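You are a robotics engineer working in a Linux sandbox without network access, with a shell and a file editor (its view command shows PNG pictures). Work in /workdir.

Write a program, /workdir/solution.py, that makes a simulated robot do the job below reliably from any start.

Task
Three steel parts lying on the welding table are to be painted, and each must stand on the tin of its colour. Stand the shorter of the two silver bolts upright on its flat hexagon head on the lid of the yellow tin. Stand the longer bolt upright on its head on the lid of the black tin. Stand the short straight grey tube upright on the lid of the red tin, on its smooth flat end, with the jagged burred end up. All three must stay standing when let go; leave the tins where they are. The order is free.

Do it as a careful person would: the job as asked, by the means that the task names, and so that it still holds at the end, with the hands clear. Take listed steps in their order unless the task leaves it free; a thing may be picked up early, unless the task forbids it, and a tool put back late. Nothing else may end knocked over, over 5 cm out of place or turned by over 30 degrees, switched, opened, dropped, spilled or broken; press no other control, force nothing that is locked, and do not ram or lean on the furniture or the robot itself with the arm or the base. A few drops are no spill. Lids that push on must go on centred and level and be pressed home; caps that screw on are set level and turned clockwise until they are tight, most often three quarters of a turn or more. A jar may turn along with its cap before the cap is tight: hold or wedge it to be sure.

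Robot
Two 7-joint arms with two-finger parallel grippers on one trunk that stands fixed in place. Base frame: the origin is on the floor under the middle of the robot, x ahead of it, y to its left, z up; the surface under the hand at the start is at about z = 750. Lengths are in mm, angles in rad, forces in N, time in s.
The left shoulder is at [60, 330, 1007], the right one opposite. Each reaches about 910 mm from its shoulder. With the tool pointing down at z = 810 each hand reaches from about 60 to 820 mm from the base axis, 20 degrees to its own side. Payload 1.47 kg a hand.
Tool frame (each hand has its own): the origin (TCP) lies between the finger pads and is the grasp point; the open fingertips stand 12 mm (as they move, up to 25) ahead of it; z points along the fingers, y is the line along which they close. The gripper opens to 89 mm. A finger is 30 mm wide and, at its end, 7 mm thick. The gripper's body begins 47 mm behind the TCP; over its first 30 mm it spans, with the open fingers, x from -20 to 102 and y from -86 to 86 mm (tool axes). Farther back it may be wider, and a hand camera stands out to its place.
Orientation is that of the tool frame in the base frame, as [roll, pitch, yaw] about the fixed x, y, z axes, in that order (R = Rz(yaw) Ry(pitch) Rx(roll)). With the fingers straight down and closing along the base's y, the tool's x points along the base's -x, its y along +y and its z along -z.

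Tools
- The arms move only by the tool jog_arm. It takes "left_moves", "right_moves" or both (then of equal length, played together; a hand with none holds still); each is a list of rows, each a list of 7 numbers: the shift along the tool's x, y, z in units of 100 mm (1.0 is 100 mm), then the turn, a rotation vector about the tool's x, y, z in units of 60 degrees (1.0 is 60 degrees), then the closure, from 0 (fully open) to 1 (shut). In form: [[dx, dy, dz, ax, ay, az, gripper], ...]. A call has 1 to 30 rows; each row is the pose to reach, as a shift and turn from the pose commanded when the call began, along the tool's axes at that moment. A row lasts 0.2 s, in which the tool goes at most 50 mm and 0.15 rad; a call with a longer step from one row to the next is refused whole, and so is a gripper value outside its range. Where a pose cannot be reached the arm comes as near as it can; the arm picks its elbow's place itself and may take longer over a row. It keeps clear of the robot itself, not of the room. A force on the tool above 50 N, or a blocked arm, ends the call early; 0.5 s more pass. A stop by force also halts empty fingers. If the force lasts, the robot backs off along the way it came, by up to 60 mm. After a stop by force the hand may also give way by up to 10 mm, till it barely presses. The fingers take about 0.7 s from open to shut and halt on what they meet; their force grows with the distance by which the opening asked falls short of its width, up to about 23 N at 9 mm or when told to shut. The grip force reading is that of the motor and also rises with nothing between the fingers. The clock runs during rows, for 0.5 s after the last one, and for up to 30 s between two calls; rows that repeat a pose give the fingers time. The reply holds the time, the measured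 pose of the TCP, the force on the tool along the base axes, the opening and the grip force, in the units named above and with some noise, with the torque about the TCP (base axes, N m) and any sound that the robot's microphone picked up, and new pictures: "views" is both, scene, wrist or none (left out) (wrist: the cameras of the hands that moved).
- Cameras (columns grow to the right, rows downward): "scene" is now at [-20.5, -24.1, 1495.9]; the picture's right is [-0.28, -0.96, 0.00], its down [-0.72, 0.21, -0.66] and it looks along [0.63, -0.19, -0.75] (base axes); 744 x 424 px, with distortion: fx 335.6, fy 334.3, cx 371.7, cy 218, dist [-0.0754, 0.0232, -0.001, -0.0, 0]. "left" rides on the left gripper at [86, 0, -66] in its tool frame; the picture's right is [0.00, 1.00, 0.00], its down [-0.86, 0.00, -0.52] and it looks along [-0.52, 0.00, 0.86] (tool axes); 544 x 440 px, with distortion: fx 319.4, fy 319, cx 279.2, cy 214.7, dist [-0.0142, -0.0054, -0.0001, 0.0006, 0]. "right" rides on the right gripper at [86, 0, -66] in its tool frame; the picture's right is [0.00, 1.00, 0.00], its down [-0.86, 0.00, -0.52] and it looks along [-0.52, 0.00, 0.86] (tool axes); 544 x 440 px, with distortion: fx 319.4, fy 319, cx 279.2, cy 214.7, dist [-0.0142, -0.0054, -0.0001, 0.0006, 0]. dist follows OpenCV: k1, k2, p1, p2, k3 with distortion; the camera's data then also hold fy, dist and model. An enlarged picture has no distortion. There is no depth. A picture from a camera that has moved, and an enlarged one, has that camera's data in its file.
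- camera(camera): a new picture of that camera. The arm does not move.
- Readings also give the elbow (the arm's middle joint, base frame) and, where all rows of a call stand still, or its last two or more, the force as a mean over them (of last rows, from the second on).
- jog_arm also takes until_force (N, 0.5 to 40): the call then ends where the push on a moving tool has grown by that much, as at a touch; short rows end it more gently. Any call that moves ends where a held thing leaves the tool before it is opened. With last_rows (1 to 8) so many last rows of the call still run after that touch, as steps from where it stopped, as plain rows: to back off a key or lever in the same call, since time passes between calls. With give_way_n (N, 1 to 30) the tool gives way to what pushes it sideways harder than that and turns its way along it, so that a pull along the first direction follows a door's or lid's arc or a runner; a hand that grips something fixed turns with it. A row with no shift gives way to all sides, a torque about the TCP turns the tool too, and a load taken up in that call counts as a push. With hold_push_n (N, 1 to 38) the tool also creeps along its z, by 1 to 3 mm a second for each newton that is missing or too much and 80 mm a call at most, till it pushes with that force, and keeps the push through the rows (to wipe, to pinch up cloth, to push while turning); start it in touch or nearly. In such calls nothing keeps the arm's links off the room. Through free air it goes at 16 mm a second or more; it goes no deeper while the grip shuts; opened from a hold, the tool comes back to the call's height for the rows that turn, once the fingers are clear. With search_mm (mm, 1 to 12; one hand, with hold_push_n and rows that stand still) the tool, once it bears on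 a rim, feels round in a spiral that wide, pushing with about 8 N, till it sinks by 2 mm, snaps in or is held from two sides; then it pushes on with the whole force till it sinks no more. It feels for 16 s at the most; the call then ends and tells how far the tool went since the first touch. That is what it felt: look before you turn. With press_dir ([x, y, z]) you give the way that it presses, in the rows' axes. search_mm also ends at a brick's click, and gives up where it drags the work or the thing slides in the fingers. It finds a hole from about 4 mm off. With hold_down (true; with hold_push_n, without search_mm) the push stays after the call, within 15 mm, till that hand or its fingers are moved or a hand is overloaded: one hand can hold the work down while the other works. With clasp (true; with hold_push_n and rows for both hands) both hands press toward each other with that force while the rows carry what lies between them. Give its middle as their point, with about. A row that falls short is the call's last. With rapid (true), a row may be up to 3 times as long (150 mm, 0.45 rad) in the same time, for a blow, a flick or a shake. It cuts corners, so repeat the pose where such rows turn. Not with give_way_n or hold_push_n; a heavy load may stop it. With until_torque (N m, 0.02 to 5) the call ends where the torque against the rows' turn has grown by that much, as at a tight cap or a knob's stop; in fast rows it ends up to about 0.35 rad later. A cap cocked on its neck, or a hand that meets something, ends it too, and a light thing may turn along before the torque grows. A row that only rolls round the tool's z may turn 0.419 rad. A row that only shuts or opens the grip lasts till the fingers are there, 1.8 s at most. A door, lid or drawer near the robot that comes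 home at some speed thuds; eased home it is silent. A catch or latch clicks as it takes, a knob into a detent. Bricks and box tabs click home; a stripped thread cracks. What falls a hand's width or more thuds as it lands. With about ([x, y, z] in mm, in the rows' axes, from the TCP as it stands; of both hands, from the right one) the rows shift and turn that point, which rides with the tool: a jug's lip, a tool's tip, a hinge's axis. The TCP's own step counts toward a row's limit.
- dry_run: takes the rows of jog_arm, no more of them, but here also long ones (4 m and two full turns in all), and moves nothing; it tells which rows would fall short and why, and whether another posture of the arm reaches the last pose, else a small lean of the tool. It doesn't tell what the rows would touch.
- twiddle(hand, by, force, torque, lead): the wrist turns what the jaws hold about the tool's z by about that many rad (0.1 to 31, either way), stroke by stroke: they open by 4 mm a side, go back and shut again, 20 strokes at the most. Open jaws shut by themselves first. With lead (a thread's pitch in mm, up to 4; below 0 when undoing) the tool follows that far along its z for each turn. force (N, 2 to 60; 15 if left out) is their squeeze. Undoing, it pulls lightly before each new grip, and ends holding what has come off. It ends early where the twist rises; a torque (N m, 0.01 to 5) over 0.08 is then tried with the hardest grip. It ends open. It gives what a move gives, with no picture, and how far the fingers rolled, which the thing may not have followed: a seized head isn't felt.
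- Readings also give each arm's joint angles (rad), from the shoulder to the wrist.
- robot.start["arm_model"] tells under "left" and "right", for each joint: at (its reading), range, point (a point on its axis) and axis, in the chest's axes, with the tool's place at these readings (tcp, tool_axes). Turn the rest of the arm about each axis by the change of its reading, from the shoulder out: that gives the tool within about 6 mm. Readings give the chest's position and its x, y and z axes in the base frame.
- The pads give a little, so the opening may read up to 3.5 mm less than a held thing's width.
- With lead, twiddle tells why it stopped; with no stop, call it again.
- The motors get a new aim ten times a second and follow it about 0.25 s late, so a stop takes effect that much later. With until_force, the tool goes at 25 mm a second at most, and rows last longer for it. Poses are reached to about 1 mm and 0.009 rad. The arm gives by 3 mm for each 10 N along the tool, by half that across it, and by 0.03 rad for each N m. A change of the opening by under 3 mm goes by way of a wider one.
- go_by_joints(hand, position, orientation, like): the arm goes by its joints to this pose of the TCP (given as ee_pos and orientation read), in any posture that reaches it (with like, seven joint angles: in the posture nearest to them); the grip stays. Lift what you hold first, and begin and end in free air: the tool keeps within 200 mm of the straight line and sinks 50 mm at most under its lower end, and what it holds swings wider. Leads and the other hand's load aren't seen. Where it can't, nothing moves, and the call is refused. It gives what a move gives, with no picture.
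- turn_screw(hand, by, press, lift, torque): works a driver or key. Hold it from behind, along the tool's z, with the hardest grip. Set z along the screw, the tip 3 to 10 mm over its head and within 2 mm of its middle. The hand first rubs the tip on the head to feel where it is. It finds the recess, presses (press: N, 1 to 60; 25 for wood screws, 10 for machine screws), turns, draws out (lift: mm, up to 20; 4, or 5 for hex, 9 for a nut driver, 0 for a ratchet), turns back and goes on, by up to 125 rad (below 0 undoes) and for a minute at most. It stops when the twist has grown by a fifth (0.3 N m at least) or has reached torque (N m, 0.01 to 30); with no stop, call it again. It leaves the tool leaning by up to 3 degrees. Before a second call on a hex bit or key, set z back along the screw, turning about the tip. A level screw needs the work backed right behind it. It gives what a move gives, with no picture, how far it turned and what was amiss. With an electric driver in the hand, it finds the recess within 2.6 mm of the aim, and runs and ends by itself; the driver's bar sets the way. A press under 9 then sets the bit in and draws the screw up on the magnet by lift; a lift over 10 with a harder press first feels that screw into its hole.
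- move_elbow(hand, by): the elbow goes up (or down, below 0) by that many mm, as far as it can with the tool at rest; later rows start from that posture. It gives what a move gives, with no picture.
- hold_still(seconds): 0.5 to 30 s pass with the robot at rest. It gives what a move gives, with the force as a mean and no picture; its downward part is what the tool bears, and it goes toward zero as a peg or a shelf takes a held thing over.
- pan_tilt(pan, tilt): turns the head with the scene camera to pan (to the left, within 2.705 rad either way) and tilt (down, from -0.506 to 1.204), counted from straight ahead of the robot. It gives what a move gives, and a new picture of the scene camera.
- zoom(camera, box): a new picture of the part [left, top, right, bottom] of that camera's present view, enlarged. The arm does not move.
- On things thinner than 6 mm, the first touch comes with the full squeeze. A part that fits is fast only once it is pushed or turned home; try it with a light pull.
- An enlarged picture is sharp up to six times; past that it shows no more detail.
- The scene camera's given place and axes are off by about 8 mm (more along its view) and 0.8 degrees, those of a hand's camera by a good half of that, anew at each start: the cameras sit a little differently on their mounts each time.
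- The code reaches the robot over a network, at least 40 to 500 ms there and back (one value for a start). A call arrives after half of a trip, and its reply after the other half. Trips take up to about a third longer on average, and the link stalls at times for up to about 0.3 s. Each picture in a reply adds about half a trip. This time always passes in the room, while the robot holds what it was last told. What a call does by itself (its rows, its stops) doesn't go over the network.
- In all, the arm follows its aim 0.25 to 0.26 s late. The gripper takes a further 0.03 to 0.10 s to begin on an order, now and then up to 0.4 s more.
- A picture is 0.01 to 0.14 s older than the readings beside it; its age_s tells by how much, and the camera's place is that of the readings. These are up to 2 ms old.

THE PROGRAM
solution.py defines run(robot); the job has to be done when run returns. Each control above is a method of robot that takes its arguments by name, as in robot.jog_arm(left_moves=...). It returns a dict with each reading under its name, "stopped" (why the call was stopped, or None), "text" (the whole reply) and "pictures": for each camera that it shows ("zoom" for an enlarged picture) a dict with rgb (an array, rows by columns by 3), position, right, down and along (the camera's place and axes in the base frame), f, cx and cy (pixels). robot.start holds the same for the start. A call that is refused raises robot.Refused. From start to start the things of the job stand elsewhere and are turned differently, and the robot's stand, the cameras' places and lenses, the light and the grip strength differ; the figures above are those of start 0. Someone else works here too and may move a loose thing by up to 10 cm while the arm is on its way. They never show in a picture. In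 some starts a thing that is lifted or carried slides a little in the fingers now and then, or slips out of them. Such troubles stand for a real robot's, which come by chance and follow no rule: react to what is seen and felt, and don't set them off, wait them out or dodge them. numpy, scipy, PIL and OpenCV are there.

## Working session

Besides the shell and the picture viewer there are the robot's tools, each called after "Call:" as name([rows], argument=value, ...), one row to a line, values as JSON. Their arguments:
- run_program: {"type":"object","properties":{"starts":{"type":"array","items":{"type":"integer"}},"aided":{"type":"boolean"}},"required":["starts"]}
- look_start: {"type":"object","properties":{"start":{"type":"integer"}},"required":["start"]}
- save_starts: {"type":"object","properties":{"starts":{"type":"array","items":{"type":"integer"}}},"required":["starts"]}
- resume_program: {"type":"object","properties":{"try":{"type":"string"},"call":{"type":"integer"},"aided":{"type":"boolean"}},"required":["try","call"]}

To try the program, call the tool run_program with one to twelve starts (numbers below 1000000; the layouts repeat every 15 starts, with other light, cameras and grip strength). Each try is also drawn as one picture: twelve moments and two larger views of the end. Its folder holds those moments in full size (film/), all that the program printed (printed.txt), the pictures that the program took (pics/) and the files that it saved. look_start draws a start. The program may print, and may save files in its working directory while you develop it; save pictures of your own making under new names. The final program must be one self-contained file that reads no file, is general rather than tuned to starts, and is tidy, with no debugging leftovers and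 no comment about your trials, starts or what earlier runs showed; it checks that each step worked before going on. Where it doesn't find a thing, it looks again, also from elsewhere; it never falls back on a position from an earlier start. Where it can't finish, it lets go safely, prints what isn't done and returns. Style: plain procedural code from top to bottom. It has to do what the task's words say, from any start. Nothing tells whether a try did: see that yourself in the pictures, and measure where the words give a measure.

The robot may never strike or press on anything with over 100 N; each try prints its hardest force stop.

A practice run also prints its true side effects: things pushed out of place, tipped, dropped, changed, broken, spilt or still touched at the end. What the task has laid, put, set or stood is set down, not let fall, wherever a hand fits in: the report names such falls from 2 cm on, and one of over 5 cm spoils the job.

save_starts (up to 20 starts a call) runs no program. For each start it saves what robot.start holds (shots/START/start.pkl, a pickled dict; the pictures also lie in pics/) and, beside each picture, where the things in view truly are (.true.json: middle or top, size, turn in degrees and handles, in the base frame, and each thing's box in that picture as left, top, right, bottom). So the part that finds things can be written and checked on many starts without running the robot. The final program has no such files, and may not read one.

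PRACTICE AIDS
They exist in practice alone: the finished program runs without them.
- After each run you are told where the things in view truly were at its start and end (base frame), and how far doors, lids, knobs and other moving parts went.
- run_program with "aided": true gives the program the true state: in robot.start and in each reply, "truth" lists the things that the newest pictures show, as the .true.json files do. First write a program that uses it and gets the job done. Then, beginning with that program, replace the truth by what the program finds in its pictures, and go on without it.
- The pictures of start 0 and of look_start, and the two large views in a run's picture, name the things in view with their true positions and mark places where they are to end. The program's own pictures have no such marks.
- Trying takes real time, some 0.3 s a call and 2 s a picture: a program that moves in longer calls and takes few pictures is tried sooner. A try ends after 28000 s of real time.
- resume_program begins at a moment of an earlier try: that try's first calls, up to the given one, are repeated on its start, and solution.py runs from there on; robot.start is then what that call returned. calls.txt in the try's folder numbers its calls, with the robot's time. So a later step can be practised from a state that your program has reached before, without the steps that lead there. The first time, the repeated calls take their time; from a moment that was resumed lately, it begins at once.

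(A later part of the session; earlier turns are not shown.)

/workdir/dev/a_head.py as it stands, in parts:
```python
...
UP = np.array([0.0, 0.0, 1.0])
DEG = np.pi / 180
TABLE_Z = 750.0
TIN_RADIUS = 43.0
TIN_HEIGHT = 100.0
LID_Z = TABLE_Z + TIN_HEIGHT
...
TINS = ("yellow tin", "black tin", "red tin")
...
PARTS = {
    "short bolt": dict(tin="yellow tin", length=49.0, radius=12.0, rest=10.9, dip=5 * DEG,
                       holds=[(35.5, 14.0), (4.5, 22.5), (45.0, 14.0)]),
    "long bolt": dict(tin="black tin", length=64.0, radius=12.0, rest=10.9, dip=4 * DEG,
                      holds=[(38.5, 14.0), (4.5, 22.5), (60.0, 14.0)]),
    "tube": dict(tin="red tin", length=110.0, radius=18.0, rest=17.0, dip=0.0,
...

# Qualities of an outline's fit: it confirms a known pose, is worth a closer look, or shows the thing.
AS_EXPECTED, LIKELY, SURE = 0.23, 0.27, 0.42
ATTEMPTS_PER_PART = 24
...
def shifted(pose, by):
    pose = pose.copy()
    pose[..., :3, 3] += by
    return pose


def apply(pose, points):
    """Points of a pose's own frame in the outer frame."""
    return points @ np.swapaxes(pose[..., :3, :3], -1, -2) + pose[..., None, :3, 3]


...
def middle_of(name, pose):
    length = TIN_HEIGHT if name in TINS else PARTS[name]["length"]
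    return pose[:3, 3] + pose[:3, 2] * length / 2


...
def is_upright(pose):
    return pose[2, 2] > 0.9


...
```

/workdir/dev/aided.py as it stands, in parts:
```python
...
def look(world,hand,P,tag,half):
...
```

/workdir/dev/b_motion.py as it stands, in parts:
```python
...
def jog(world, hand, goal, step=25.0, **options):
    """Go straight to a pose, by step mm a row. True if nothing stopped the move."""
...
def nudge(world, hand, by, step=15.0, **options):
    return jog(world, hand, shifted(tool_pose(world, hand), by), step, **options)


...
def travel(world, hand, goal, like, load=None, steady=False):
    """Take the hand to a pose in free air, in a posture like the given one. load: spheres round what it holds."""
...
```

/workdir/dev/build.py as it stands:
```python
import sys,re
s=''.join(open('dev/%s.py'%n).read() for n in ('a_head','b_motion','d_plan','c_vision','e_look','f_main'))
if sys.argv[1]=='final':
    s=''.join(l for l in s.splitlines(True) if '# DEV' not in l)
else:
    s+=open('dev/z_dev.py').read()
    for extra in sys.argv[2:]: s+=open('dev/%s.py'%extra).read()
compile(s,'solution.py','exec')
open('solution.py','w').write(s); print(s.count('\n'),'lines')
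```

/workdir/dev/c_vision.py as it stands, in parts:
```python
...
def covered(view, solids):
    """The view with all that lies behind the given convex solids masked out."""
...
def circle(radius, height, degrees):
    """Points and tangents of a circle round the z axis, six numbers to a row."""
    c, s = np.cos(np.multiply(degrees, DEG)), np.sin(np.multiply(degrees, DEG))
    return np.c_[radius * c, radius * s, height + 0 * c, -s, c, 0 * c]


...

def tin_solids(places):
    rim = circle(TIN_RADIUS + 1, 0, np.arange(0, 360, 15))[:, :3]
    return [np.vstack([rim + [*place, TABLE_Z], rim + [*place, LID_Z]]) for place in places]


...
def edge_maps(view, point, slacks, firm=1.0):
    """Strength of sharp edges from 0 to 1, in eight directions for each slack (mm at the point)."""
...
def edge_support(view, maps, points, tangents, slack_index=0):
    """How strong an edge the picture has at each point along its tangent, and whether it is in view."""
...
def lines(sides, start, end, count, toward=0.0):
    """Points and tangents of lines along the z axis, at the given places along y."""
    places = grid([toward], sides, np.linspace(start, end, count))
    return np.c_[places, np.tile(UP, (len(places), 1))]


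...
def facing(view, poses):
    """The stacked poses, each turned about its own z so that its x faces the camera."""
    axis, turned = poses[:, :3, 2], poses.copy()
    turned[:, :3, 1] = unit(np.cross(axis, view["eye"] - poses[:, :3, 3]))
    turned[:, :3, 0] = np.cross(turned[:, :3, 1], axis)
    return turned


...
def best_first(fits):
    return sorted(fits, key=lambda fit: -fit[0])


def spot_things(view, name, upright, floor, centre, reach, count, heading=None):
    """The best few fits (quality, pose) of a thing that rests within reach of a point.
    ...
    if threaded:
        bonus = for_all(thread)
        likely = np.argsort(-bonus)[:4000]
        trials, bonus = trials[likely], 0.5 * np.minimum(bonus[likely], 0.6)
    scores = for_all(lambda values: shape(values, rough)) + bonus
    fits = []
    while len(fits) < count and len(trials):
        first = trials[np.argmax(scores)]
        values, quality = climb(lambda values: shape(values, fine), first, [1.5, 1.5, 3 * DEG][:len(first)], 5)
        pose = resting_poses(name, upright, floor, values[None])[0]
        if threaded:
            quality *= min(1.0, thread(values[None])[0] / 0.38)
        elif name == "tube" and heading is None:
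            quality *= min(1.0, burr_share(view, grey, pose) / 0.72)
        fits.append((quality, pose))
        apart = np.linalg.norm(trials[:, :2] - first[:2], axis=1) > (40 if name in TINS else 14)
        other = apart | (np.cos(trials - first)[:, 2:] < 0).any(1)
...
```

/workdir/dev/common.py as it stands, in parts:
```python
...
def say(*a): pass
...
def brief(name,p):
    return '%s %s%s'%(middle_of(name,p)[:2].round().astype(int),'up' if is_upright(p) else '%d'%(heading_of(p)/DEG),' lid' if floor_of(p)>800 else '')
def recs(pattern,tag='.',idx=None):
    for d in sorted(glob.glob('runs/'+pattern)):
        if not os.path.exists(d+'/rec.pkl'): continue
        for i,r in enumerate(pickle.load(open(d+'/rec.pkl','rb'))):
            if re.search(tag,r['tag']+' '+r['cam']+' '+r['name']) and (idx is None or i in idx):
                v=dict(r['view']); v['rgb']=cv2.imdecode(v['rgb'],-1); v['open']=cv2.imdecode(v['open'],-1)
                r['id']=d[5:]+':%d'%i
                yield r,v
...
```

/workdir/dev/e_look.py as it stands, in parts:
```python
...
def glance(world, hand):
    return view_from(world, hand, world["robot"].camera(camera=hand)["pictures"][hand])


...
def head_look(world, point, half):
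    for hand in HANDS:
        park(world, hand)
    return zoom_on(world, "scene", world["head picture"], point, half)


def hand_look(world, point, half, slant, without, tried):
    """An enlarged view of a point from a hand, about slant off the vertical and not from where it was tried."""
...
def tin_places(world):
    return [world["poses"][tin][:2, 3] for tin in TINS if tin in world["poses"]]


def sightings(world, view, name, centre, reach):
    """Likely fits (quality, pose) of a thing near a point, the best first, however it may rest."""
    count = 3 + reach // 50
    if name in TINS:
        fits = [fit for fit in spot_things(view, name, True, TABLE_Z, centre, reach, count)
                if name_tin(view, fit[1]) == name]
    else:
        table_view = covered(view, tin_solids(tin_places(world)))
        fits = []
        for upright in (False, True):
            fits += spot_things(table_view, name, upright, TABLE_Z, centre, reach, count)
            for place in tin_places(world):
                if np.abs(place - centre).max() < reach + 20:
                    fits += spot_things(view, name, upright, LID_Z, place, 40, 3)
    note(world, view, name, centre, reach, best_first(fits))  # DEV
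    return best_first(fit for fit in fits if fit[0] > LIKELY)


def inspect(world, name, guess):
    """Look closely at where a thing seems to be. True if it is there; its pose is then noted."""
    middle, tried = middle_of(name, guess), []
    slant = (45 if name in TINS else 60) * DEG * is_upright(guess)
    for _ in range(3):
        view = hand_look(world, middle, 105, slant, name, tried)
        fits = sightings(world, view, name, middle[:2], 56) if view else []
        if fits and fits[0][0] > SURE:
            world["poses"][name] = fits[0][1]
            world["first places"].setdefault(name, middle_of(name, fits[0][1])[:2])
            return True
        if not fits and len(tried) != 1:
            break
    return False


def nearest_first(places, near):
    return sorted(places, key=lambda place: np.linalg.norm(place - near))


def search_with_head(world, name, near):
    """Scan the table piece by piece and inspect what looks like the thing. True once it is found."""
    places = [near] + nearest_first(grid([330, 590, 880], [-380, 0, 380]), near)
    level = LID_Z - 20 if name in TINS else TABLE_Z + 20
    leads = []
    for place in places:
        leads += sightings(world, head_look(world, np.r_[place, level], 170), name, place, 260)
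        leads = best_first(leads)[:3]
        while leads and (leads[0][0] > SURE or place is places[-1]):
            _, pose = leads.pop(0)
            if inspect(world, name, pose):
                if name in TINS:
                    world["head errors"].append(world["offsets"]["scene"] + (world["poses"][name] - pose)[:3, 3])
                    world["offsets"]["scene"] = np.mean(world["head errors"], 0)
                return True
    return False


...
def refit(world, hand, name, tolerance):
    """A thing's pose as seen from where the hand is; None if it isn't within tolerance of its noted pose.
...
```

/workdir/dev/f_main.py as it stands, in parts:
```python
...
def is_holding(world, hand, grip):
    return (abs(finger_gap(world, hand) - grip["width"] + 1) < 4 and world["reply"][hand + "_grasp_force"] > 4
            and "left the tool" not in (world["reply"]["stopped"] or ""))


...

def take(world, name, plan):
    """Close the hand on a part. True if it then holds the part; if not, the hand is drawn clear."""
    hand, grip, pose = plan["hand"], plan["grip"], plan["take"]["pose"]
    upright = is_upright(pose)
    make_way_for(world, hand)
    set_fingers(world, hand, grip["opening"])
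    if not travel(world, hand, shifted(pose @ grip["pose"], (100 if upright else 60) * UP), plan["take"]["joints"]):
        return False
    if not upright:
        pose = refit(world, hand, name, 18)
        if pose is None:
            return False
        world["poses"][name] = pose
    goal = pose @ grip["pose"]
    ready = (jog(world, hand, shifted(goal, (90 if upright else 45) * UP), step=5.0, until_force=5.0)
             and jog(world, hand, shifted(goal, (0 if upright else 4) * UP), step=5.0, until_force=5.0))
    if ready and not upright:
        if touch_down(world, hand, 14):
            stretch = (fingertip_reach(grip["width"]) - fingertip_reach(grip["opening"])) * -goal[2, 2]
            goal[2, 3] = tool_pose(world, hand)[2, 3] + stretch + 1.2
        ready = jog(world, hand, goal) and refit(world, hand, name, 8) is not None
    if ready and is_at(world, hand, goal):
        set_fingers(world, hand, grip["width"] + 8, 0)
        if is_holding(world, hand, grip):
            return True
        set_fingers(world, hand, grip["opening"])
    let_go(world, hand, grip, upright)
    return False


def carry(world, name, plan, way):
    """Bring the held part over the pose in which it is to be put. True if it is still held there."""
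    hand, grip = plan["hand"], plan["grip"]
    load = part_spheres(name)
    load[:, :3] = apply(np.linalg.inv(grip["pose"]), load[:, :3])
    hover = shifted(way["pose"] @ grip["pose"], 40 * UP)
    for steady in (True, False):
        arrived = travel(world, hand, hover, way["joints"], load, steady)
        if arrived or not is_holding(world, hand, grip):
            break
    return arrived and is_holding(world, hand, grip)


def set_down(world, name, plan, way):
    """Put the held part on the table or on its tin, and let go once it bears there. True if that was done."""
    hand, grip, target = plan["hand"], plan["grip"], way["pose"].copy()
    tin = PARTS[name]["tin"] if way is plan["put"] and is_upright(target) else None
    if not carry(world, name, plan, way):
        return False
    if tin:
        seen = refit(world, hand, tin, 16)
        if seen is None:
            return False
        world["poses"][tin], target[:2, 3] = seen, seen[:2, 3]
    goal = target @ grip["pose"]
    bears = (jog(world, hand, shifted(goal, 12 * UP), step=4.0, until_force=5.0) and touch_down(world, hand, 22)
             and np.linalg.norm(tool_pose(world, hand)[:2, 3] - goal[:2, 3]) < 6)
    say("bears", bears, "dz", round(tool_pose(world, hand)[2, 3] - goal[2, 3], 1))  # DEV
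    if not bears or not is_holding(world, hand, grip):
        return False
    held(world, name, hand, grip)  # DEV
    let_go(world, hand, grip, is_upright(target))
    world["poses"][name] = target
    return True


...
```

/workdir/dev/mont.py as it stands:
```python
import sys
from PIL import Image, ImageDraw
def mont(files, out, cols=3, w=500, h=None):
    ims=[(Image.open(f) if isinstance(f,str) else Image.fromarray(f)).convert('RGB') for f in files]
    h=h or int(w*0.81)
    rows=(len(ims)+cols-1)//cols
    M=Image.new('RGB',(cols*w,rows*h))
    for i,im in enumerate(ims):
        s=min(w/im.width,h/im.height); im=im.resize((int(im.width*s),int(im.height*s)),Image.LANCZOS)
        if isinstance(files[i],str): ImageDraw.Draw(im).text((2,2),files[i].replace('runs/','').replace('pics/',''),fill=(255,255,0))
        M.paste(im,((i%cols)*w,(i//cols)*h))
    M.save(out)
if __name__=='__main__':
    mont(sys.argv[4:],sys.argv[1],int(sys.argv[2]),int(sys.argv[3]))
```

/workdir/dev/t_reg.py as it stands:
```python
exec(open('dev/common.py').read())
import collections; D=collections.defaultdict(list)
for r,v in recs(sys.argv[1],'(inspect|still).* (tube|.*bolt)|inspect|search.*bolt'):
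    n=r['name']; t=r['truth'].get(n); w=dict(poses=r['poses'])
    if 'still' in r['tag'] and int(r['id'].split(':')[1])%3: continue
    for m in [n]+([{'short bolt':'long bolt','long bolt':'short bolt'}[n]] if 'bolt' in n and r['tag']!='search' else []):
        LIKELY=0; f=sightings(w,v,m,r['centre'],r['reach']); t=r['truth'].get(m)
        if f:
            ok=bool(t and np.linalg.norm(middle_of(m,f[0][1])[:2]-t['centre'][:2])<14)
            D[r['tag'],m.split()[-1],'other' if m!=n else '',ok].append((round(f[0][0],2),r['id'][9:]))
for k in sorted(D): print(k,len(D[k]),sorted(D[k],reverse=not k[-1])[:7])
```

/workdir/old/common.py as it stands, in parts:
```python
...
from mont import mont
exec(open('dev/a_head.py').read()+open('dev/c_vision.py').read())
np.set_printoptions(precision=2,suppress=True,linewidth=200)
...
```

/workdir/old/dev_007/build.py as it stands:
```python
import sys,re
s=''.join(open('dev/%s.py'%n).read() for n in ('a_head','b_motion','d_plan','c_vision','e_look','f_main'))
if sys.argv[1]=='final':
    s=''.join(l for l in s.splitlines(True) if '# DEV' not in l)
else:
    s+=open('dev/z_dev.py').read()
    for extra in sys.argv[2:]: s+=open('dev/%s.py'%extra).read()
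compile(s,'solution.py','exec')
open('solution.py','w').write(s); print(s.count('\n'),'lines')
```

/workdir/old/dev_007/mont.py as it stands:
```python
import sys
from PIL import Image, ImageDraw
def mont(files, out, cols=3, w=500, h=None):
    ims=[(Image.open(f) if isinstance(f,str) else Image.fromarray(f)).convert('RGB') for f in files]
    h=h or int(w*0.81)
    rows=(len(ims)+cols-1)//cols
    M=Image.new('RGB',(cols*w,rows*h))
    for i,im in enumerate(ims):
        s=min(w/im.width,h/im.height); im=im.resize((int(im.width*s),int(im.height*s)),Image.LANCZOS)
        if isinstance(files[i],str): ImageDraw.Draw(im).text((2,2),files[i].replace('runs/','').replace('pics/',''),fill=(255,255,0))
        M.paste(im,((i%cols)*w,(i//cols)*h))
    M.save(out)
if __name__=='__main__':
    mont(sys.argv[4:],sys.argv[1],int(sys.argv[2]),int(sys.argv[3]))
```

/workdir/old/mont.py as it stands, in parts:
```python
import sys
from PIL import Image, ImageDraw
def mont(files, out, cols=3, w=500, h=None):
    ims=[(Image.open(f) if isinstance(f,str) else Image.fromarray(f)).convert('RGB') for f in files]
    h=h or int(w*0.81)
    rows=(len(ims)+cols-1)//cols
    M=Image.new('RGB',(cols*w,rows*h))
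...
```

View /workdir/pics/m.png

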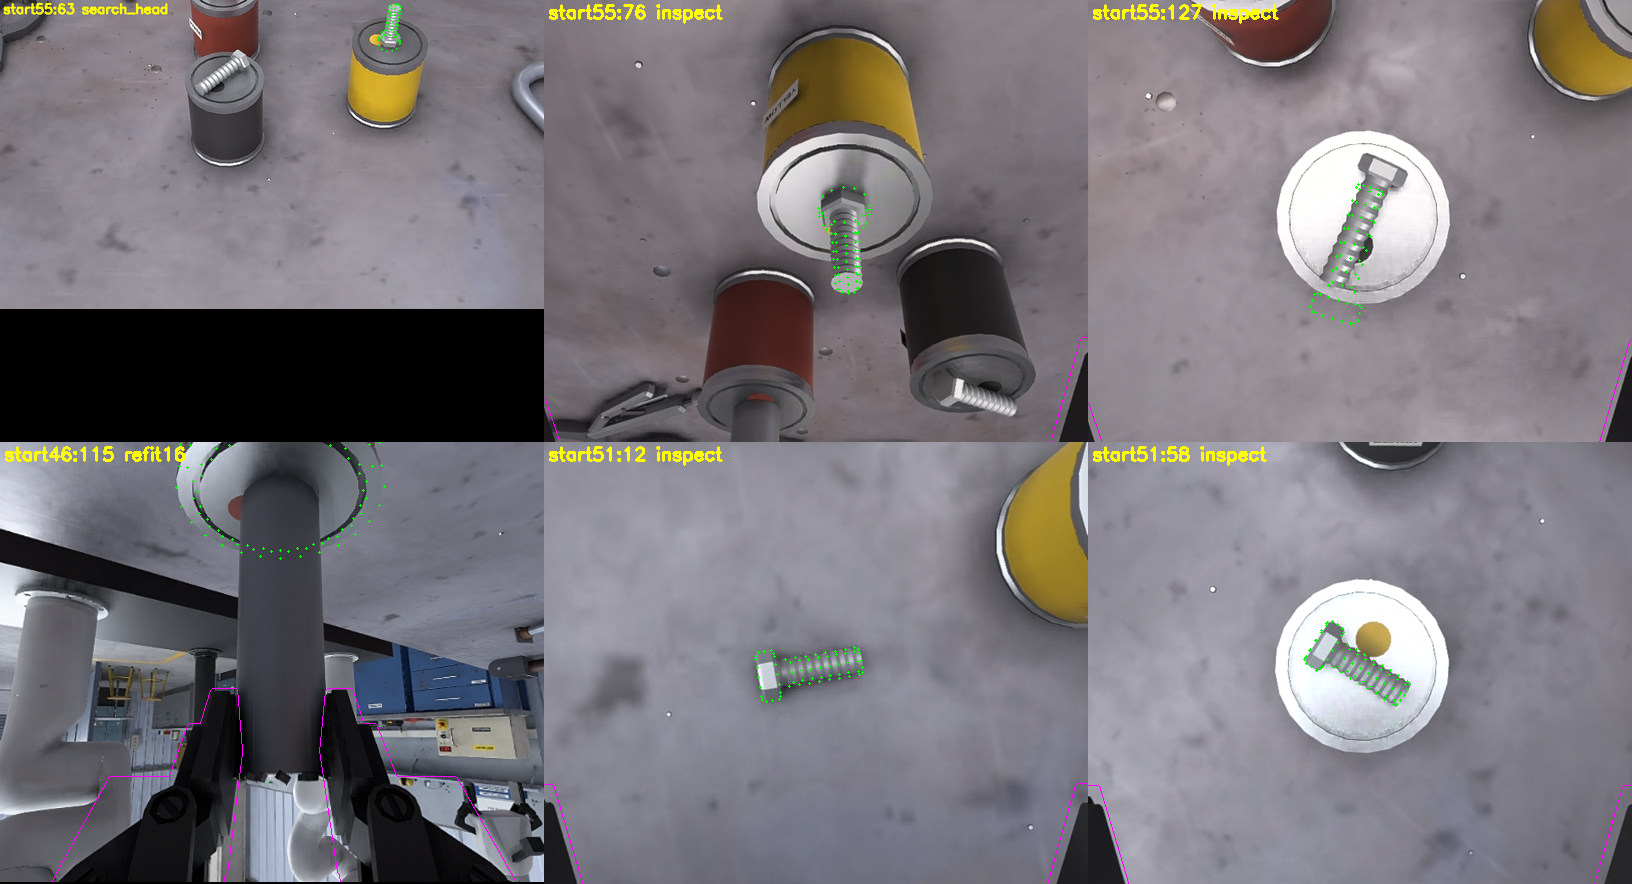

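```bash
cd /workdir; python3 - <<'E'
def sub(f,a,b):
    s=open(f).read(); assert s.count(a)==1,(f,a,s.count(a)); open(f,'w').write(s.replace(a,b))
sub('dev/c_vision.py','''def tin_solids(places):
    rim = circle(TIN_RADIUS + 1, 0, np.arange(0, 360, 15))[:, :3]
    return [np.vstack([rim + [*place, TABLE_Z], rim + [*place, LID_Z]]) for place in places]
''','''def solid(name, pose):
    """Corners of a cylinder round a thing."""
    radius, length = (TIN_RADIUS + 1, TIN_HEIGHT) if name in TINS else (PARTS[name]["radius"], PARTS[name]["length"])
    return apply(pose, np.vstack([circle(radius, z, np.arange(0, 360, 15))[:, :3] for z in (0, length)]))
''')
sub('dev/c_vision.py','[1.5, 1.5, 3 * DEG][:len(first)], 5)','[2.5, 2.5, 3 * DEG][:len(first)], 6)')
s=open('dev/c_vision.py').read()
s+='''

def shows_wall(view, pose):
    """Whether a view from beside a tin shows both sides of its wall about where the pose puts them."""
    turned = facing(view, pose[None])[0]
    half = TIN_RADIUS / np.sqrt(1 - (TIN_RADIUS / max(np.linalg.norm((view["eye"] - pose[:3, 3])[:2]), 60.0)) ** 2)
    points = apply(turned, lines([-half, half], 66, 98, 12)[:, :3])
    support, visible = edge_support(view, edge_maps(view, points.mean(0), [6.0]), points, UP)
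    global WALL; WALL = (support.reshape(2, -1).sum(1) / np.maximum(visible.reshape(2, -1).sum(1), 1e-9)), visible.sum()  # DEV
    return all(support.reshape(2, -1).sum(1) >= 0.25 * visible.reshape(2, -1).sum(1))
'''
open('dev/c_vision.py','w').write(s)
f='dev/e_look.py'
sub(f,'''        table_view = covered(view, tin_solids(tin_places(world)))
''','''        solids = {other: solid(other, pose) for other, pose in world["poses"].items() if other != name}
        table_view = covered(view, solids.values())
        lid_view = covered(view, [solids[other] for other in solids if other in PARTS])
''')
sub(f,'spot_things(view, name, upright, LID_Z, place, 40, 3)','spot_things(lid_view, name, upright, LID_Z, place, 40, 4)')
sub(f,'''        leads += sightings(world, head_look(world, np.r_[place, level], 170), name, place, 260)
        leads = best_first(leads)[:3]
''','''        leads += sightings(world, head_look(world, np.r_[place, level], 170), name, place, 260)
        leads = best_first((quality, pose) for quality, pose in leads
                           if quality > LIKELY + np.linalg.norm(pose[:2, 3] - near) / 5000)[:3]
''')
s=open(f).read(); a=s.index('def inspect'); b=s.index('def nearest_first')
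s=s[:a]+'''def inspect(world, name, guess):
    """Look closely, from several sides if need be, at where a thing seems to be.

    True if it is there; its pose is then noted.
    """
    middle, tried, fits = middle_of(name, guess), [], []
    slant = (45 if name in TINS else 60) * DEG * is_upright(guess)
    for _ in range(3):
        view = hand_look(world, middle, 105, slant, name, tried)
        if view:
            fits = best_first(fits + sightings(world, view, name, middle[:2], 56))
        if not view or (fits[0][0] > PLAIN if fits else len(tried) == 2):
            break
    if not fits or fits[0][0] < SURE:
        return False
    world["poses"][name] = fits[0][1]
    world["first places"].setdefault(name, middle_of(name, fits[0][1])[:2])
    return True


'''+s[b:]
open(f,'w').write(s)
sub('dev/a_head.py','''# Qualities of an outline's fit: it confirms a known pose, is worth a closer look, or shows the thing.
AS_EXPECTED, LIKELY, SURE = 0.23, 0.27, 0.42''','''# Qualities of an outline's fit: it confirms a known pose, is worth a closer look, counts as
# a sighting, or needs no second look.
AS_EXPECTED, LIKELY, SURE, PLAIN = 0.23, 0.27, 0.42, 0.54''')
f='dev/f_main.py'
sub(f,'''    if not travel(world, hand, shifted(pose @ grip["pose"], (100 if upright else 60) * UP), plan["take"]["joints"]):
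        return False
    if not upright:
        pose = refit(world, hand, name, 18)
        if pose is None:
            return False
        world["poses"][name] = pose
    goal = pose @ grip["pose"]
''','''    goal = pose @ grip["pose"]
    over_tins = max(100 if upright else 65, LID_Z + 60 - goal[2, 3])
    if not travel(world, hand, shifted(goal, over_tins * UP), plan["take"]["joints"]):
        return False
    if not upright:
        free = jog(world, hand, shifted(goal, 60 * UP), step=5.0, until_force=5.0)
        pose = refit(world, hand, name, 18)
        if not free or pose is None:
            nudge(world, hand, 65 * UP)
            return False
        world["poses"][name], goal = pose, pose @ grip["pose"]
''')
sub(f,'''    if not bears or not is_holding(world, hand, grip):
        return False
''','''    if not bears or not is_holding(world, hand, grip):
        return False
    if tin and not shows_wall(glance(world, hand), world["poses"][tin]):
        say("NO WALL", WALL)  # DEV
        return False
    if tin: say("wall", WALL)  # DEV
''')
E
cat > /tmp/w.py <<'E'
exec(open('dev/common.py').read())
rng=np.random.default_rng(0); A=[];B=[]
for r,v in recs('00[67]*','refit15'):
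    n=r['name']; p=r['poses'][n]; shows_wall(v,p); A.append((round(WALL[0].min(),2),WALL[1],n[:3]))
    for k in range(4):
        a=rng.uniform(0,6.28); B.append(shows_wall(v,shifted(p,rng.uniform(45,100)*np.array([np.cos(a),np.sin(a),0]))))
print(sorted(A)[:14]); print(np.mean(B))
LIKELY=0
for pat,idx in (('008_start55',{62,63,72,76,127}),('008_start46',{61}),('008_start51',{58})):
  for r,v in recs(pat,'.',idx):
    f=sightings(dict(poses=r['poses']),v,r['name'],r['centre'],r['reach']); print(r['id'],[('%.2f'%q,brief(r['name'],p)) for q,p in f[:2]],r['truth'][r['name']]['centre'])
E
python3 /tmp/w.py
```

```text
[(0.67, 24, 'yel'), (0.68, 24, 'yel'), (0.69, 24, 'yel'), (0.7, 24, 'red'), (0.7, 24, 'red'), (0.7, 24, 'yel'), (0.71, 24, 'red'), (0.71, 24, 'red'), (0.72, 24, 'red'), (0.73, 24, 'red'), (0.74, 24, 'red'), (0.75, 24, 'yel'), (0.76, 24, 'red'), (0.76, 24, 'yel')]
0.5677083333333334
008_start55:62 [('0.39', '[629  55] 139 lid'), ('0.34', '[631  53] -45 lid')] [628.0, 55.0, 859.0]
008_start55:63 [('0.40', '[630  55] 140 lid'), ('0.33', '[635  49] 136 lid')] [628.0, 55.0, 859.0]
008_start55:72 [('0.12', '[ 674 -110] 81 lid'), ('0.08', '[ 711 -111] 86 lid')] [628.0, 55.0, 859.0]
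008_start55:76 [('0.09', '[650 -91] 166 lid'), ('0.08', '[ 713 -109] 86 lid')] [628.0, 55.0, 859.0]
008_start55:127 [('0.56', '[629  55] 135 lid'), ('0.55', '[629  55] 136 lid')] [628.0, 55.0, 859.0]
008_start46:61 [('0.61', '[844 -50] 171 lid'), ('0.39', '[849 -51] -18 lid')] [842.0, -51.0, 859.0]
008_start51:58 [('0.60', '[ 697 -150] -81 lid'), ('0.44', '[ 698 -162] 99 lid')] [696.0, -152.0, 859.0]
```

```bash
cd /workdir; cat > /tmp/w.py <<'E'
exec(open('dev/common.py').read())
em=edge_maps; R=list(recs('00[67]*','refit15'))
for firm in (1,3,8):
  edge_maps=lambda v,p,s: em(v,p,s,firm)
  rng=np.random.default_rng(0); A=[];B=[]
  for r,v in R:
    n=r['name']; p=r['poses'][n]; shows_wall(v,p); A.append(WALL[0].min())
    for k in range(3):
        a=rng.uniform(0,6.28); shows_wall(v,shifted(p,rng.uniform(40,70)*np.array([np.cos(a),np.sin(a),0])))
        if WALL[1]>20: B.append(WALL[0].min())
  print(firm,np.sort(A)[:6],np.percentile(B,[50,75,90,95,100]))
E
python3 /tmp/w.py
```

```text
1 [0.67 0.68 0.69 0.7  0.7  0.7 ] [0.23 0.34 0.44 0.49 0.57]
3 [0.45 0.47 0.47 0.47 0.47 0.48] [0.14 0.21 0.26 0.34 0.4 ]
8 [0.24 0.25 0.26 0.28 0.28 0.28] [0.08 0.13 0.15 0.21 0.25]
```

```bash
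cd /workdir; python3 - <<'E'
def sub(f,a,b):
    s=open(f).read(); assert s.count(a)==1,(f,a,s.count(a)); open(f,'w').write(s.replace(a,b))
sub('dev/c_vision.py','>= 0.25 * visible','>= 0.48 * visible')
f='dev/f_main.py'
sub(f,'''    over_tins = max(100 if upright else 65, LID_Z + 60 - goal[2, 3])
    if not travel(world, hand, shifted(goal, over_tins * UP), plan["take"]["joints"]):''','''    if not travel(world, hand, over_tins(goal, 100 if upright else 65), plan["take"]["joints"]):''')
sub(f,'''def take(''','''def over_tins(pose, least):
    """A tool pose raised by the least height or more, so that the hand clears any tin, wherever it now stands."""
    return shifted(pose, max(least, LID_Z + 60 - pose[2, 3]) * UP)


def take(''')
sub(f,'''    hover = shifted(way["pose"] @ grip["pose"], 40 * UP)
''','''    goal = way["pose"] @ grip["pose"]
    hover = shifted(goal, 40 * UP) if way is plan["put"] else over_tins(goal, 40)
''')
E
export OMP_NUM_THREADS=1 OPENBLAS_NUM_THREADS=1; sed -i "s/w=dict(poses=r\['poses'\])/w=dict(poses={k:p for k,p in r['poses'].items()})/" dev/t_reg.py; time (python3 dev/t_reg.py '006*' > /tmp/r0.txt & python3 dev/t_reg.py '007*' > /tmp/r1.txt; wait); cut -c1-170 /tmp/r0.txt /tmp/r1.txt; python3 dev/build.py dev inject
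```

```text
('inspect', 'bolt', '', True) 26 [(0.55, '0:43'), (0.58, '12:13'), (0.58, '9:41'), (0.6, '0:16'), (0.61, '0:33'), (0.63, '12:11'), (0.63, '3:68')]
('inspect', 'bolt', 'other', False) 26 [(0.16, '9:24'), (0.15, '3:85'), (0.15, '12:11'), (0.13, '1:11'), (0.12, '3:68'), (0.12, '3:12'), (0.1, '9:11')]
('inspect', 'tin', '', True) 24 [(0.59, '6:12'), (0.63, '5:7'), (0.64, '5:5'), (0.65, '6:1'), (0.66, '3:9'), (0.67, '5:10'), (0.68, '0:7')]
('inspect', 'tube', '', True) 13 [(0.63, '12:36'), (0.67, '0:18'), (0.67, '9:89'), (0.68, '12:17'), (0.68, '2:15'), (0.68, '3:115'), (0.68, '6:19')]
('is_still_there', 'bolt', '', True) 31 [(0.53, '1:54'), (0.55, '5:42'), (0.55, '5:60'), (0.57, '12:33'), (0.58, '12:45'), (0.58, '3:123'), (0.59, '12:54')]
('is_still_there', 'bolt', 'other', False) 31 [(0.16, '1:54'), (0.15, '9:78'), (0.13, '2:39'), (0.13, '12:45'), (0.12, '6:63'), (0.12, '3:60'), (0.12, '3:123')]
('is_still_there', 'tube', '', True) 12 [(0.58, '9:99'), (0.66, '3:78'), (0.66, '3:87'), (0.67, '3:51'), (0.69, '12:27'), (0.7, '2:33'), (0.7, '2:51')]
('search', 'bolt', '', False) 2 [(0.13, '6:13'), (0.11, '3:10')]
('search', 'bolt', '', True) 27 [(0.45, '5:11'), (0.48, '1:10'), (0.49, '0:32'), (0.49, '2:10'), (0.5, '0:13'), (0.5, '0:41'), (0.51, '12:10')]
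('inspect', 'bolt', '', False) 1 [(0.12, '44:26')]
('inspect', 'bolt', '', True) 37 [(0.06, '40:37'), (0.28, '44:27'), (0.33, '44:20'), (0.39, '40:30'), (0.39, '40:36'), (0.43, '40:31'), (0.46, '44:83')]
('inspect', 'bolt', 'other', False) 38 [(0.2, '43:32'), (0.17, '37:11'), (0.15, '44:47'), (0.14, '44:83'), (0.13, '43:41'), (0.13, '40:31'), (0.12, '44:26')]
('inspect', 'tin', '', True) 21 [(0.6, '41:5'), (0.61, '43:5'), (0.62, '38:17'), (0.63, '40:9'), (0.64, '43:7'), (0.65, '40:3'), (0.66, '43:10')]
('inspect', 'tube', '', True) 8 [(0.66, '37:15'), (0.66, '38:24'), (0.7, '34:28'), (0.7, '37:77'), (0.7, '43:17'), (0.7, '44:16'), (0.71, '40:17')]
('is_still_there', 'bolt', '', True) 32 [(0.52, '41:54'), (0.54, '34:63'), (0.55, '44:36'), (0.56, '43:69'), (0.56, '44:66'), (0.57, '43:51'), (0.57, '43:78')]
('is_still_there', 'bolt', 'other', False) 32 [(0.15, '44:75'), (0.15, '44:105'), (0.14, '44:57'), (0.13, '41:63'), (0.13, '41:54'), (0.13, '40:78'), (0.1, '43:78')]
('is_still_there', 'tube', '', True) 19 [(0.6, '44:87'), (0.6, '44:96'), (0.62, '43:63'), (0.62, '43:72'), (0.62, '43:81'), (0.65, '38:72'), (0.65, '38:81')]
('search', 'bolt', '', False) 9 [(0.24, '43:11'), (0.23, '34:20'), (0.14, '34:17'), (0.14, '34:16'), (0.13, '34:22'), (0.12, '38:18'), (0.12, '34:19')]
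('search', 'bolt', '', True) 28 [(0.31, '34:15'), (0.35, '34:21'), (0.39, '34:14'), (0.44, '38:19'), (0.46, '37:10'), (0.47, '37:29'), (0.47, '44:11')]
1319 lines
real	2m44.575s
user	4m38.436s
sys	0m12.248s
```

```bash
cd /workdir; python3 - <<'E'
f='dev/e_look.py'; s=open(f).read()
a=s.index('    middle, tried, fits = middle_of'); b=s.index('    if not fits or fits[0][0] < SURE')
s=s[:a]+'''    tried, fits = [], []
    for _ in range(3):
        pose = fits[0][1] if fits else guess
        middle, slant = middle_of(name, pose), (45 if name in TINS else 60) * DEG * is_upright(pose)
        view = hand_look(world, middle, 105, slant, name, tried)
        if view:
            fits = best_first(fits + sightings(world, view, name, middle[:2], 56))
        if not view or (fits[0][0] > PLAIN if fits else len(tried) == 2):
            break
'''+s[b:]
open(f,'w').write(s)
E
python3 dev/build.py dev inject
```

```text
1320 lines
```

Call:
run_program(starts=[49,52,53,54,57,58,59,61], aided=true)

```text
start 49: the program ran to its end; ended at 613 s after 398 calls; force stops 0; side effects: bolt was dropped, not set down; picture: runs/009_start49/film.png
truly, at the start (base frame, mm): 40 mm hex bolt middle [604.0, -140.0, 759.0], turned -90.0 degrees; yellow enamel tin middle [898.0, -158.0, 800.0], turned -23.0 degrees; 55 mm hex bolt middle [612.0, 0.0, 759.0], turned -90.0 degrees; black enamel tin middle [803.0, 201.0, 800.0], turned -174.0 degrees; tube stub middle [515.0, 180.0, 767.0], turned -90.0 degrees; primer tin middle [672.0, 160.0, 800.0], turned 132.0 degrees
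truly, at the end (base frame, mm): 40 mm hex bolt middle [896.0, -157.0, 874.0], turned -104.0 degrees; yellow enamel tin middle [898.0, -158.0, 800.0], turned -23.0 degrees; black enamel tin middle [803.0, 201.0, 800.0], turned -174.0 degrees; tube stub middle [673.0, 159.0, 905.0], turned 56.0 degrees; primer tin middle [672.0, 160.0, 800.0], turned 132.0 degrees
truly, parts that move: locking pliers lever turns from 0 (shut) to 30 (open) degrees: 0 at the start, 0 to 0 on the way, 0 at the end; locking pliers lever turns from 0 (shut) to 30 (open) degrees: 0 at the start, 0 to 0 on the way, 0 at the end; locking pliers lever turns from 0 (shut) to 30 (open) degrees: 0 at the start, 0 to 0 on the way, 0 at the end; tube tote handle turns from 0 (shut) to 95 (open) degrees: 0 at the start, 0 to 0 on the way, 0 at the end; locking pliers lever turns from 0 (shut) to 30 (open) degrees: 0 at the start, 0 to 0 on the way, 0 at the end
inject near short bolt
inject near long bolt
inject low tube
Not done: the long bolt was not seen standing on the black tin.
clock 610 real 1535 {'PLAN': 7, 'LOST': 3, 'FAILED': 0, 'REFUSED': 0}

start 52: the program ran to its end; ended at 589 s after 334 calls; force stops 0; side effects: none; picture: runs/009_start52/film.png
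truly, at the start (base frame, mm): 40 mm hex bolt middle [554.0, -140.0, 759.0], turned -90.0 degrees; yellow enamel tin middle [873.0, -89.0, 800.0], turned -155.0 degrees; 55 mm hex bolt middle [562.0, 0.0, 759.0], turned -90.0 degrees; black enamel tin middle [686.0, 162.0, 800.0], turned 81.0 degrees; tube stub middle [465.0, 180.0, 767.0], turned -90.0 degrees; primer tin middle [658.0, 291.0, 800.0], turned -11.0 degrees
truly, at the end (base frame, mm): 40 mm hex bolt middle [874.0, -89.0, 874.0], turned -102.0 degrees; yellow enamel tin middle [873.0, -89.0, 800.0], turned -155.0 degrees; 55 mm hex bolt middle [687.0, 165.0, 882.0], turned 178.0 degrees; black enamel tin middle [686.0, 162.0, 800.0], turned 81.0 degrees; tube stub middle [658.0, 290.0, 905.0], turned 145.0 degrees; primer tin middle [658.0, 291.0, 800.0], turned -11.0 degrees
truly, parts that move: locking pliers lever turns from 0 (shut) to 30 (open) degrees: 0 at the start, 0 to 0 on the way, 0 at the end; locking pliers lever turns from 0 (shut) to 30 (open) degrees: 0 at the start, 0 to 0 on the way, 0 at the end; locking pliers lever turns from 0 (shut) to 30 (open) degrees: 0 at the start, 0 to 0 on the way, 0 at the end; tube tote handle turns from 0 (shut) to 95 (open) degrees: 0 at the start, 0 to 0 on the way, 0 at the end
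inject lie short bolt
inject near long bolt
inject lie tube
clock 584 real 1373 {'PLAN': 11, 'LOST': 3, 'FAILED': 2, 'REFUSED': 1}

start 53: the program ran to its end; ended at 831 s after 468 calls; force stops 0; side effects: none; picture: runs/009_start53/film.png
truly, at the start (base frame, mm): 40 mm hex bolt middle [554.0, -190.0, 759.0], turned -90.0 degrees; yellow enamel tin middle [774.0, -187.0, 800.0], turned -44.0 degrees; 55 mm hex bolt middle [562.0, -50.0, 759.0], turned -90.0 degrees; black enamel tin middle [786.0, -40.0, 800.0], turned -36.0 degrees; tube stub middle [465.0, 130.0, 767.0], turned -90.0 degrees; primer tin middle [783.0, 142.0, 800.0], turned -92.0 degrees
truly, at the end (base frame, mm): 40 mm hex bolt middle [774.0, -185.0, 874.0], turned 122.0 degrees; yellow enamel tin middle [774.0, -187.0, 800.0], turned -44.0 degrees; 55 mm hex bolt middle [787.0, -41.0, 882.0], turned -163.0 degrees; black enamel tin middle [786.0, -40.0, 800.0], turned -36.0 degrees; tube stub middle [783.0, 143.0, 905.0], turned 33.0 degrees; primer tin middle [783.0, 142.0, 800.0], turned -92.0 degrees
truly, parts that move: locking pliers lever turns from 0 (shut) to 30 (open) degrees: 0 at the start, 0 to 0 on the way, 0 at the end; locking pliers lever turns from 0 (shut) to 30 (open) degrees: 0 at the start, 0 to 0 on the way, 0 at the end; locking pliers lever turns from 0 (shut) to 30 (open) degrees: 0 at the start, 0 to 0 on the way, 0 at the end
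inject near long bolt
inject low tube
inject lie short bolt
clock 826 real 1771 {'PLAN': 17, 'LOST': 9, 'FAILED': 1, 'REFUSED': 0}

start 54: the program ran to its end; ended at 624 s after 401 calls; force stops 0; side effects: bolt was dropped, not set down; picture: runs/009_start54/film.png
truly, at the start (base frame, mm): 40 mm hex bolt middle [454.0, -140.0, 759.0], turned -90.0 degrees; yellow enamel tin middle [816.0, -127.0, 800.0], turned 145.0 degrees; 55 mm hex bolt middle [462.0, 0.0, 759.0], turned -90.0 degrees; black enamel tin middle [551.0, -133.0, 800.0], turned 33.0 degrees; tube stub middle [365.0, 180.0, 767.0], turned -90.0 degrees; primer tin middle [512.0, 128.0, 800.0], turned 173.0 degrees; tube handle middle [633.0, -386.0, 764.0], turned -148.0 degrees
truly, at the end (base frame, mm): 40 mm hex bolt middle [818.0, -126.0, 874.0], turned -110.0 degrees; yellow enamel tin middle [816.0, -127.0, 800.0], turned 145.0 degrees; 55 mm hex bolt middle [508.0, -101.0, 759.0], turned 130.0 degrees; black enamel tin middle [551.0, -133.0, 800.0], turned 33.0 degrees; tube stub middle [509.0, 125.0, 905.0], turned -59.0 degrees; primer tin middle [512.0, 128.0, 800.0], turned 173.0 degrees; tube handle middle [633.0, -386.0, 764.0], turned -148.0 degrees
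truly, parts that move: locking pliers lever turns from 0 (shut) to 30 (open) degrees: 0 at the start, 0 to 0 on the way, 0 at the end; locking pliers lever turns from 0 (shut) to 30 (open) degrees: 0 at the start, 0 to 0 on the way, 0 at the end; locking pliers lever turns from 0 (shut) to 30 (open) degrees: 0 at the start, 0 to 0 on the way, 0 at the end
inject lie short bolt
inject near long bolt
inject lie tube
Not done: the long bolt was not seen standing on the black tin.
clock 620 real 1505 {'PLAN': 17, 'LOST': 8, 'FAILED': 1, 'REFUSED': 0}

start 57: the program ran to its end; ended at 555 s after 314 calls; force stops 0; side effects: stub was dropped, not set down; bolt was dropped, not set down; picture: runs/009_start57/film.png
truly, at the start (base frame, mm): 40 mm hex bolt middle [404.0, -90.0, 759.0], turned -90.0 degrees; yellow enamel tin middle [613.0, -114.0, 800.0], turned 60.0 degrees; 55 mm hex bolt middle [412.0, 50.0, 759.0], turned -90.0 degrees; black enamel tin middle [780.0, -53.0, 800.0], turned 11.0 degrees; tube stub middle [315.0, 230.0, 767.0], turned -90.0 degrees; primer tin middle [647.0, 279.0, 800.0], turned 92.0 degrees
truly, at the end (base frame, mm): 40 mm hex bolt middle [614.0, -114.0, 874.0], turned -61.0 degrees; yellow enamel tin middle [613.0, -114.0, 800.0], turned 60.0 degrees; 55 mm hex bolt middle [778.0, -52.0, 882.0], turned -22.0 degrees; black enamel tin middle [780.0, -53.0, 800.0], turned 11.0 degrees; tube stub middle [646.0, 280.0, 905.0], turned 135.0 degrees; primer tin middle [647.0, 279.0, 800.0], turned 92.0 degrees; tube handle middle [583.0, -336.0, 764.0], turned -148.0 degrees; clevis arm middle [452.0, -705.0, 777.0], turned -86.0 degrees
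truly, parts that move: locking pliers lever turns from 0 (shut) to 30 (open) degrees: 0 at the start, 0 to 0 on the way, 0 at the end; locking pliers lever turns from 0 (shut) to 30 (open) degrees: 0 at the start, 0 to 0 on the way, 0 at the end; locking pliers lever turns from 0 (shut) to 30 (open) degrees: 0 at the start, 0 to 0 on the way, 0 at the end; locking pliers lever turns from 0 (shut) to 30 (open) degrees: 0 at the start, 0 to 0 on the way, 0 at the end; locking pliers lever turns from 0 (shut) to 30 (open) degrees: 0 at the start, 0 to 0 on the way, 0 at the end
inject near long bolt
inject near tube
inject near short bolt
clock 550 real 1287 {'PLAN': 9, 'LOST': 3, 'FAILED': 1, 'REFUSED': 0}

start 58: the program ran to its end; ended at 408 s after 222 calls; force stops 0; side effects: none; picture: runs/009_start58/film.png
truly, at the start (base frame, mm): 40 mm hex bolt middle [504.0, -190.0, 759.0], turned -90.0 degrees; yellow enamel tin middle [791.0, -121.0, 800.0], turned -158.0 degrees; 55 mm hex bolt middle [512.0, -50.0, 759.0], turned -90.0 degrees; black enamel tin middle [641.0, -187.0, 800.0], turned -173.0 degrees; tube stub middle [415.0, 130.0, 767.0], turned -90.0 degrees; primer tin middle [751.0, 87.0, 800.0], turned -10.0 degrees; tube handle middle [683.0, -436.0, 764.0], turned -148.0 degrees
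truly, at the end (base frame, mm): 40 mm hex bolt middle [794.0, -121.0, 874.0], turned -116.0 degrees; yellow enamel tin middle [791.0, -121.0, 800.0], turned -158.0 degrees; 55 mm hex bolt middle [639.0, -185.0, 882.0], turned -104.0 degrees; black enamel tin middle [641.0, -187.0, 800.0], turned -173.0 degrees; tube stub middle [751.0, 87.0, 905.0], turned 176.0 degrees; primer tin middle [751.0, 87.0, 800.0], turned -10.0 degrees; tube handle middle [683.0, -436.0, 764.0], turned -148.0 degrees
truly, parts that move: locking pliers lever turns from 0 (shut) to 30 (open) degrees: 0 at the start, 0 to 0 on the way, 0 at the end; locking pliers lever turns from 0 (shut) to 30 (open) degrees: 0 at the start, 0 to 0 on the way, 0 at the end; locking pliers lever turns from 0 (shut) to 30 (open) degrees: 0 at the start, 0 to 0 on the way, 0 at the end; locking pliers lever turns from 0 (shut) to 30 (open) degrees: 0 at the start, 0 to 0 on the way, 0 at the end
inject low short bolt
inject low tube
inject hover long bolt
clock 402 real 938 {'PLAN': 8, 'LOST': 3, 'FAILED': 0, 'REFUSED': 0}

start 59: the program ran to its end; ended at 577 s after 350 calls; force stops 0; side effects: none; picture: runs/009_start59/film.png
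truly, at the start (base frame, mm): 40 mm hex bolt middle [554.0, -140.0, 759.0], turned -90.0 degrees; yellow enamel tin middle [692.0, -141.0, 800.0], turned -174.0 degrees; 55 mm hex bolt middle [562.0, 0.0, 759.0], turned -90.0 degrees; black enamel tin middle [832.0, -39.0, 800.0], turned -104.0 degrees; tube stub middle [465.0, 180.0, 767.0], turned -90.0 degrees; primer tin middle [731.0, 207.0, 800.0], turned 38.0 degrees
truly, at the end (base frame, mm): 40 mm hex bolt middle [690.0, -141.0, 874.0], turned -109.0 degrees; yellow enamel tin middle [692.0, -141.0, 800.0], turned -174.0 degrees; 55 mm hex bolt middle [814.0, 165.0, 759.0], turned 163.0 degrees; black enamel tin middle [832.0, -39.0, 800.0], turned -104.0 degrees; tube stub middle [733.0, 207.0, 905.0], turned 133.0 degrees; primer tin middle [731.0, 206.0, 800.0], turned 38.0 degrees
truly, parts that move: locking pliers lever turns from 0 (shut) to 30 (open) degrees: 0 at the start, 0 to 0 on the way, 0 at the end; locking pliers lever turns from 0 (shut) to 30 (open) degrees: 0 at the start, 0 to 0 on the way, 0 at the end; locking pliers lever turns from 0 (shut) to 30 (open) degrees: 0 at the start, 0 to 0 on the way, 0 at the end
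inject near tube
inject lie short bolt
Not done: the long bolt was not seen standing on the black tin.
clock 576 real 1396 {'PLAN': 20, 'LOST': 6, 'FAILED': 1, 'REFUSED': 0}

start 61: the program ran to its end; ended at 868 s after 488 calls; force stops 0; side effects: bolt was dropped, not set down; picture: runs/009_start61/film.png
truly, at the start (base frame, mm): 40 mm hex bolt middle [454.0, -140.0, 759.0], turned -90.0 degrees; yellow enamel tin middle [678.0, -150.0, 800.0], turned 145.0 degrees; 55 mm hex bolt middle [462.0, 0.0, 759.0], turned -90.0 degrees; black enamel tin middle [844.0, -49.0, 800.0], turned 116.0 degrees; tube stub middle [365.0, 180.0, 767.0], turned -90.0 degrees; primer tin middle [546.0, 194.0, 800.0], turned 110.0 degrees; tube handle middle [633.0, -386.0, 764.0], turned -148.0 degrees
truly, at the end (base frame, mm): 40 mm hex bolt middle [679.0, -151.0, 874.0], turned -58.0 degrees; yellow enamel tin middle [678.0, -150.0, 800.0], turned 145.0 degrees; 55 mm hex bolt middle [795.0, -20.0, 782.0], turned 86.0 degrees; black enamel tin middle [844.0, -49.0, 800.0], turned 116.0 degrees; tube stub middle [549.0, 196.0, 905.0], turned -143.0 degrees; primer tin middle [546.0, 194.0, 800.0], turned 110.0 degrees; tube handle middle [633.0, -386.0, 764.0], turned -148.0 degrees
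truly, parts that move: locking pliers lever turns from 0 (shut) to 30 (open) degrees: 0 at the start, 0 to 0 on the way, 0 at the end; locking pliers lever turns from 0 (shut) to 30 (open) degrees: 0 at the start, 0 to 0 on the way, 0 at the end; locking pliers lever turns from 0 (shut) to 30 (open) degrees: 0 at the start, 0 to 0 on the way, 0 at the end; locking pliers lever turns from 0 (shut) to 30 (open) degrees: 0 at the start, 0 to 0 on the way, 0 at the end; locking pliers lever turns from 0 (shut) to 30 (open) degrees: 0 at the start, 0 to 0 on the way, 0 at the end; tube tote handle turns from 0 (shut) to 95 (open) degrees: 0 at the start, 0 to 0 on the way, 0 at the end
inject near long bolt
inject near short bolt
inject low tube
Not done: the long bolt was not seen standing on the black tin.
clock 864 real 1857 {'PLAN': 9, 'LOST': 5, 'FAILED': 1, 'REFUSED': 0}
```

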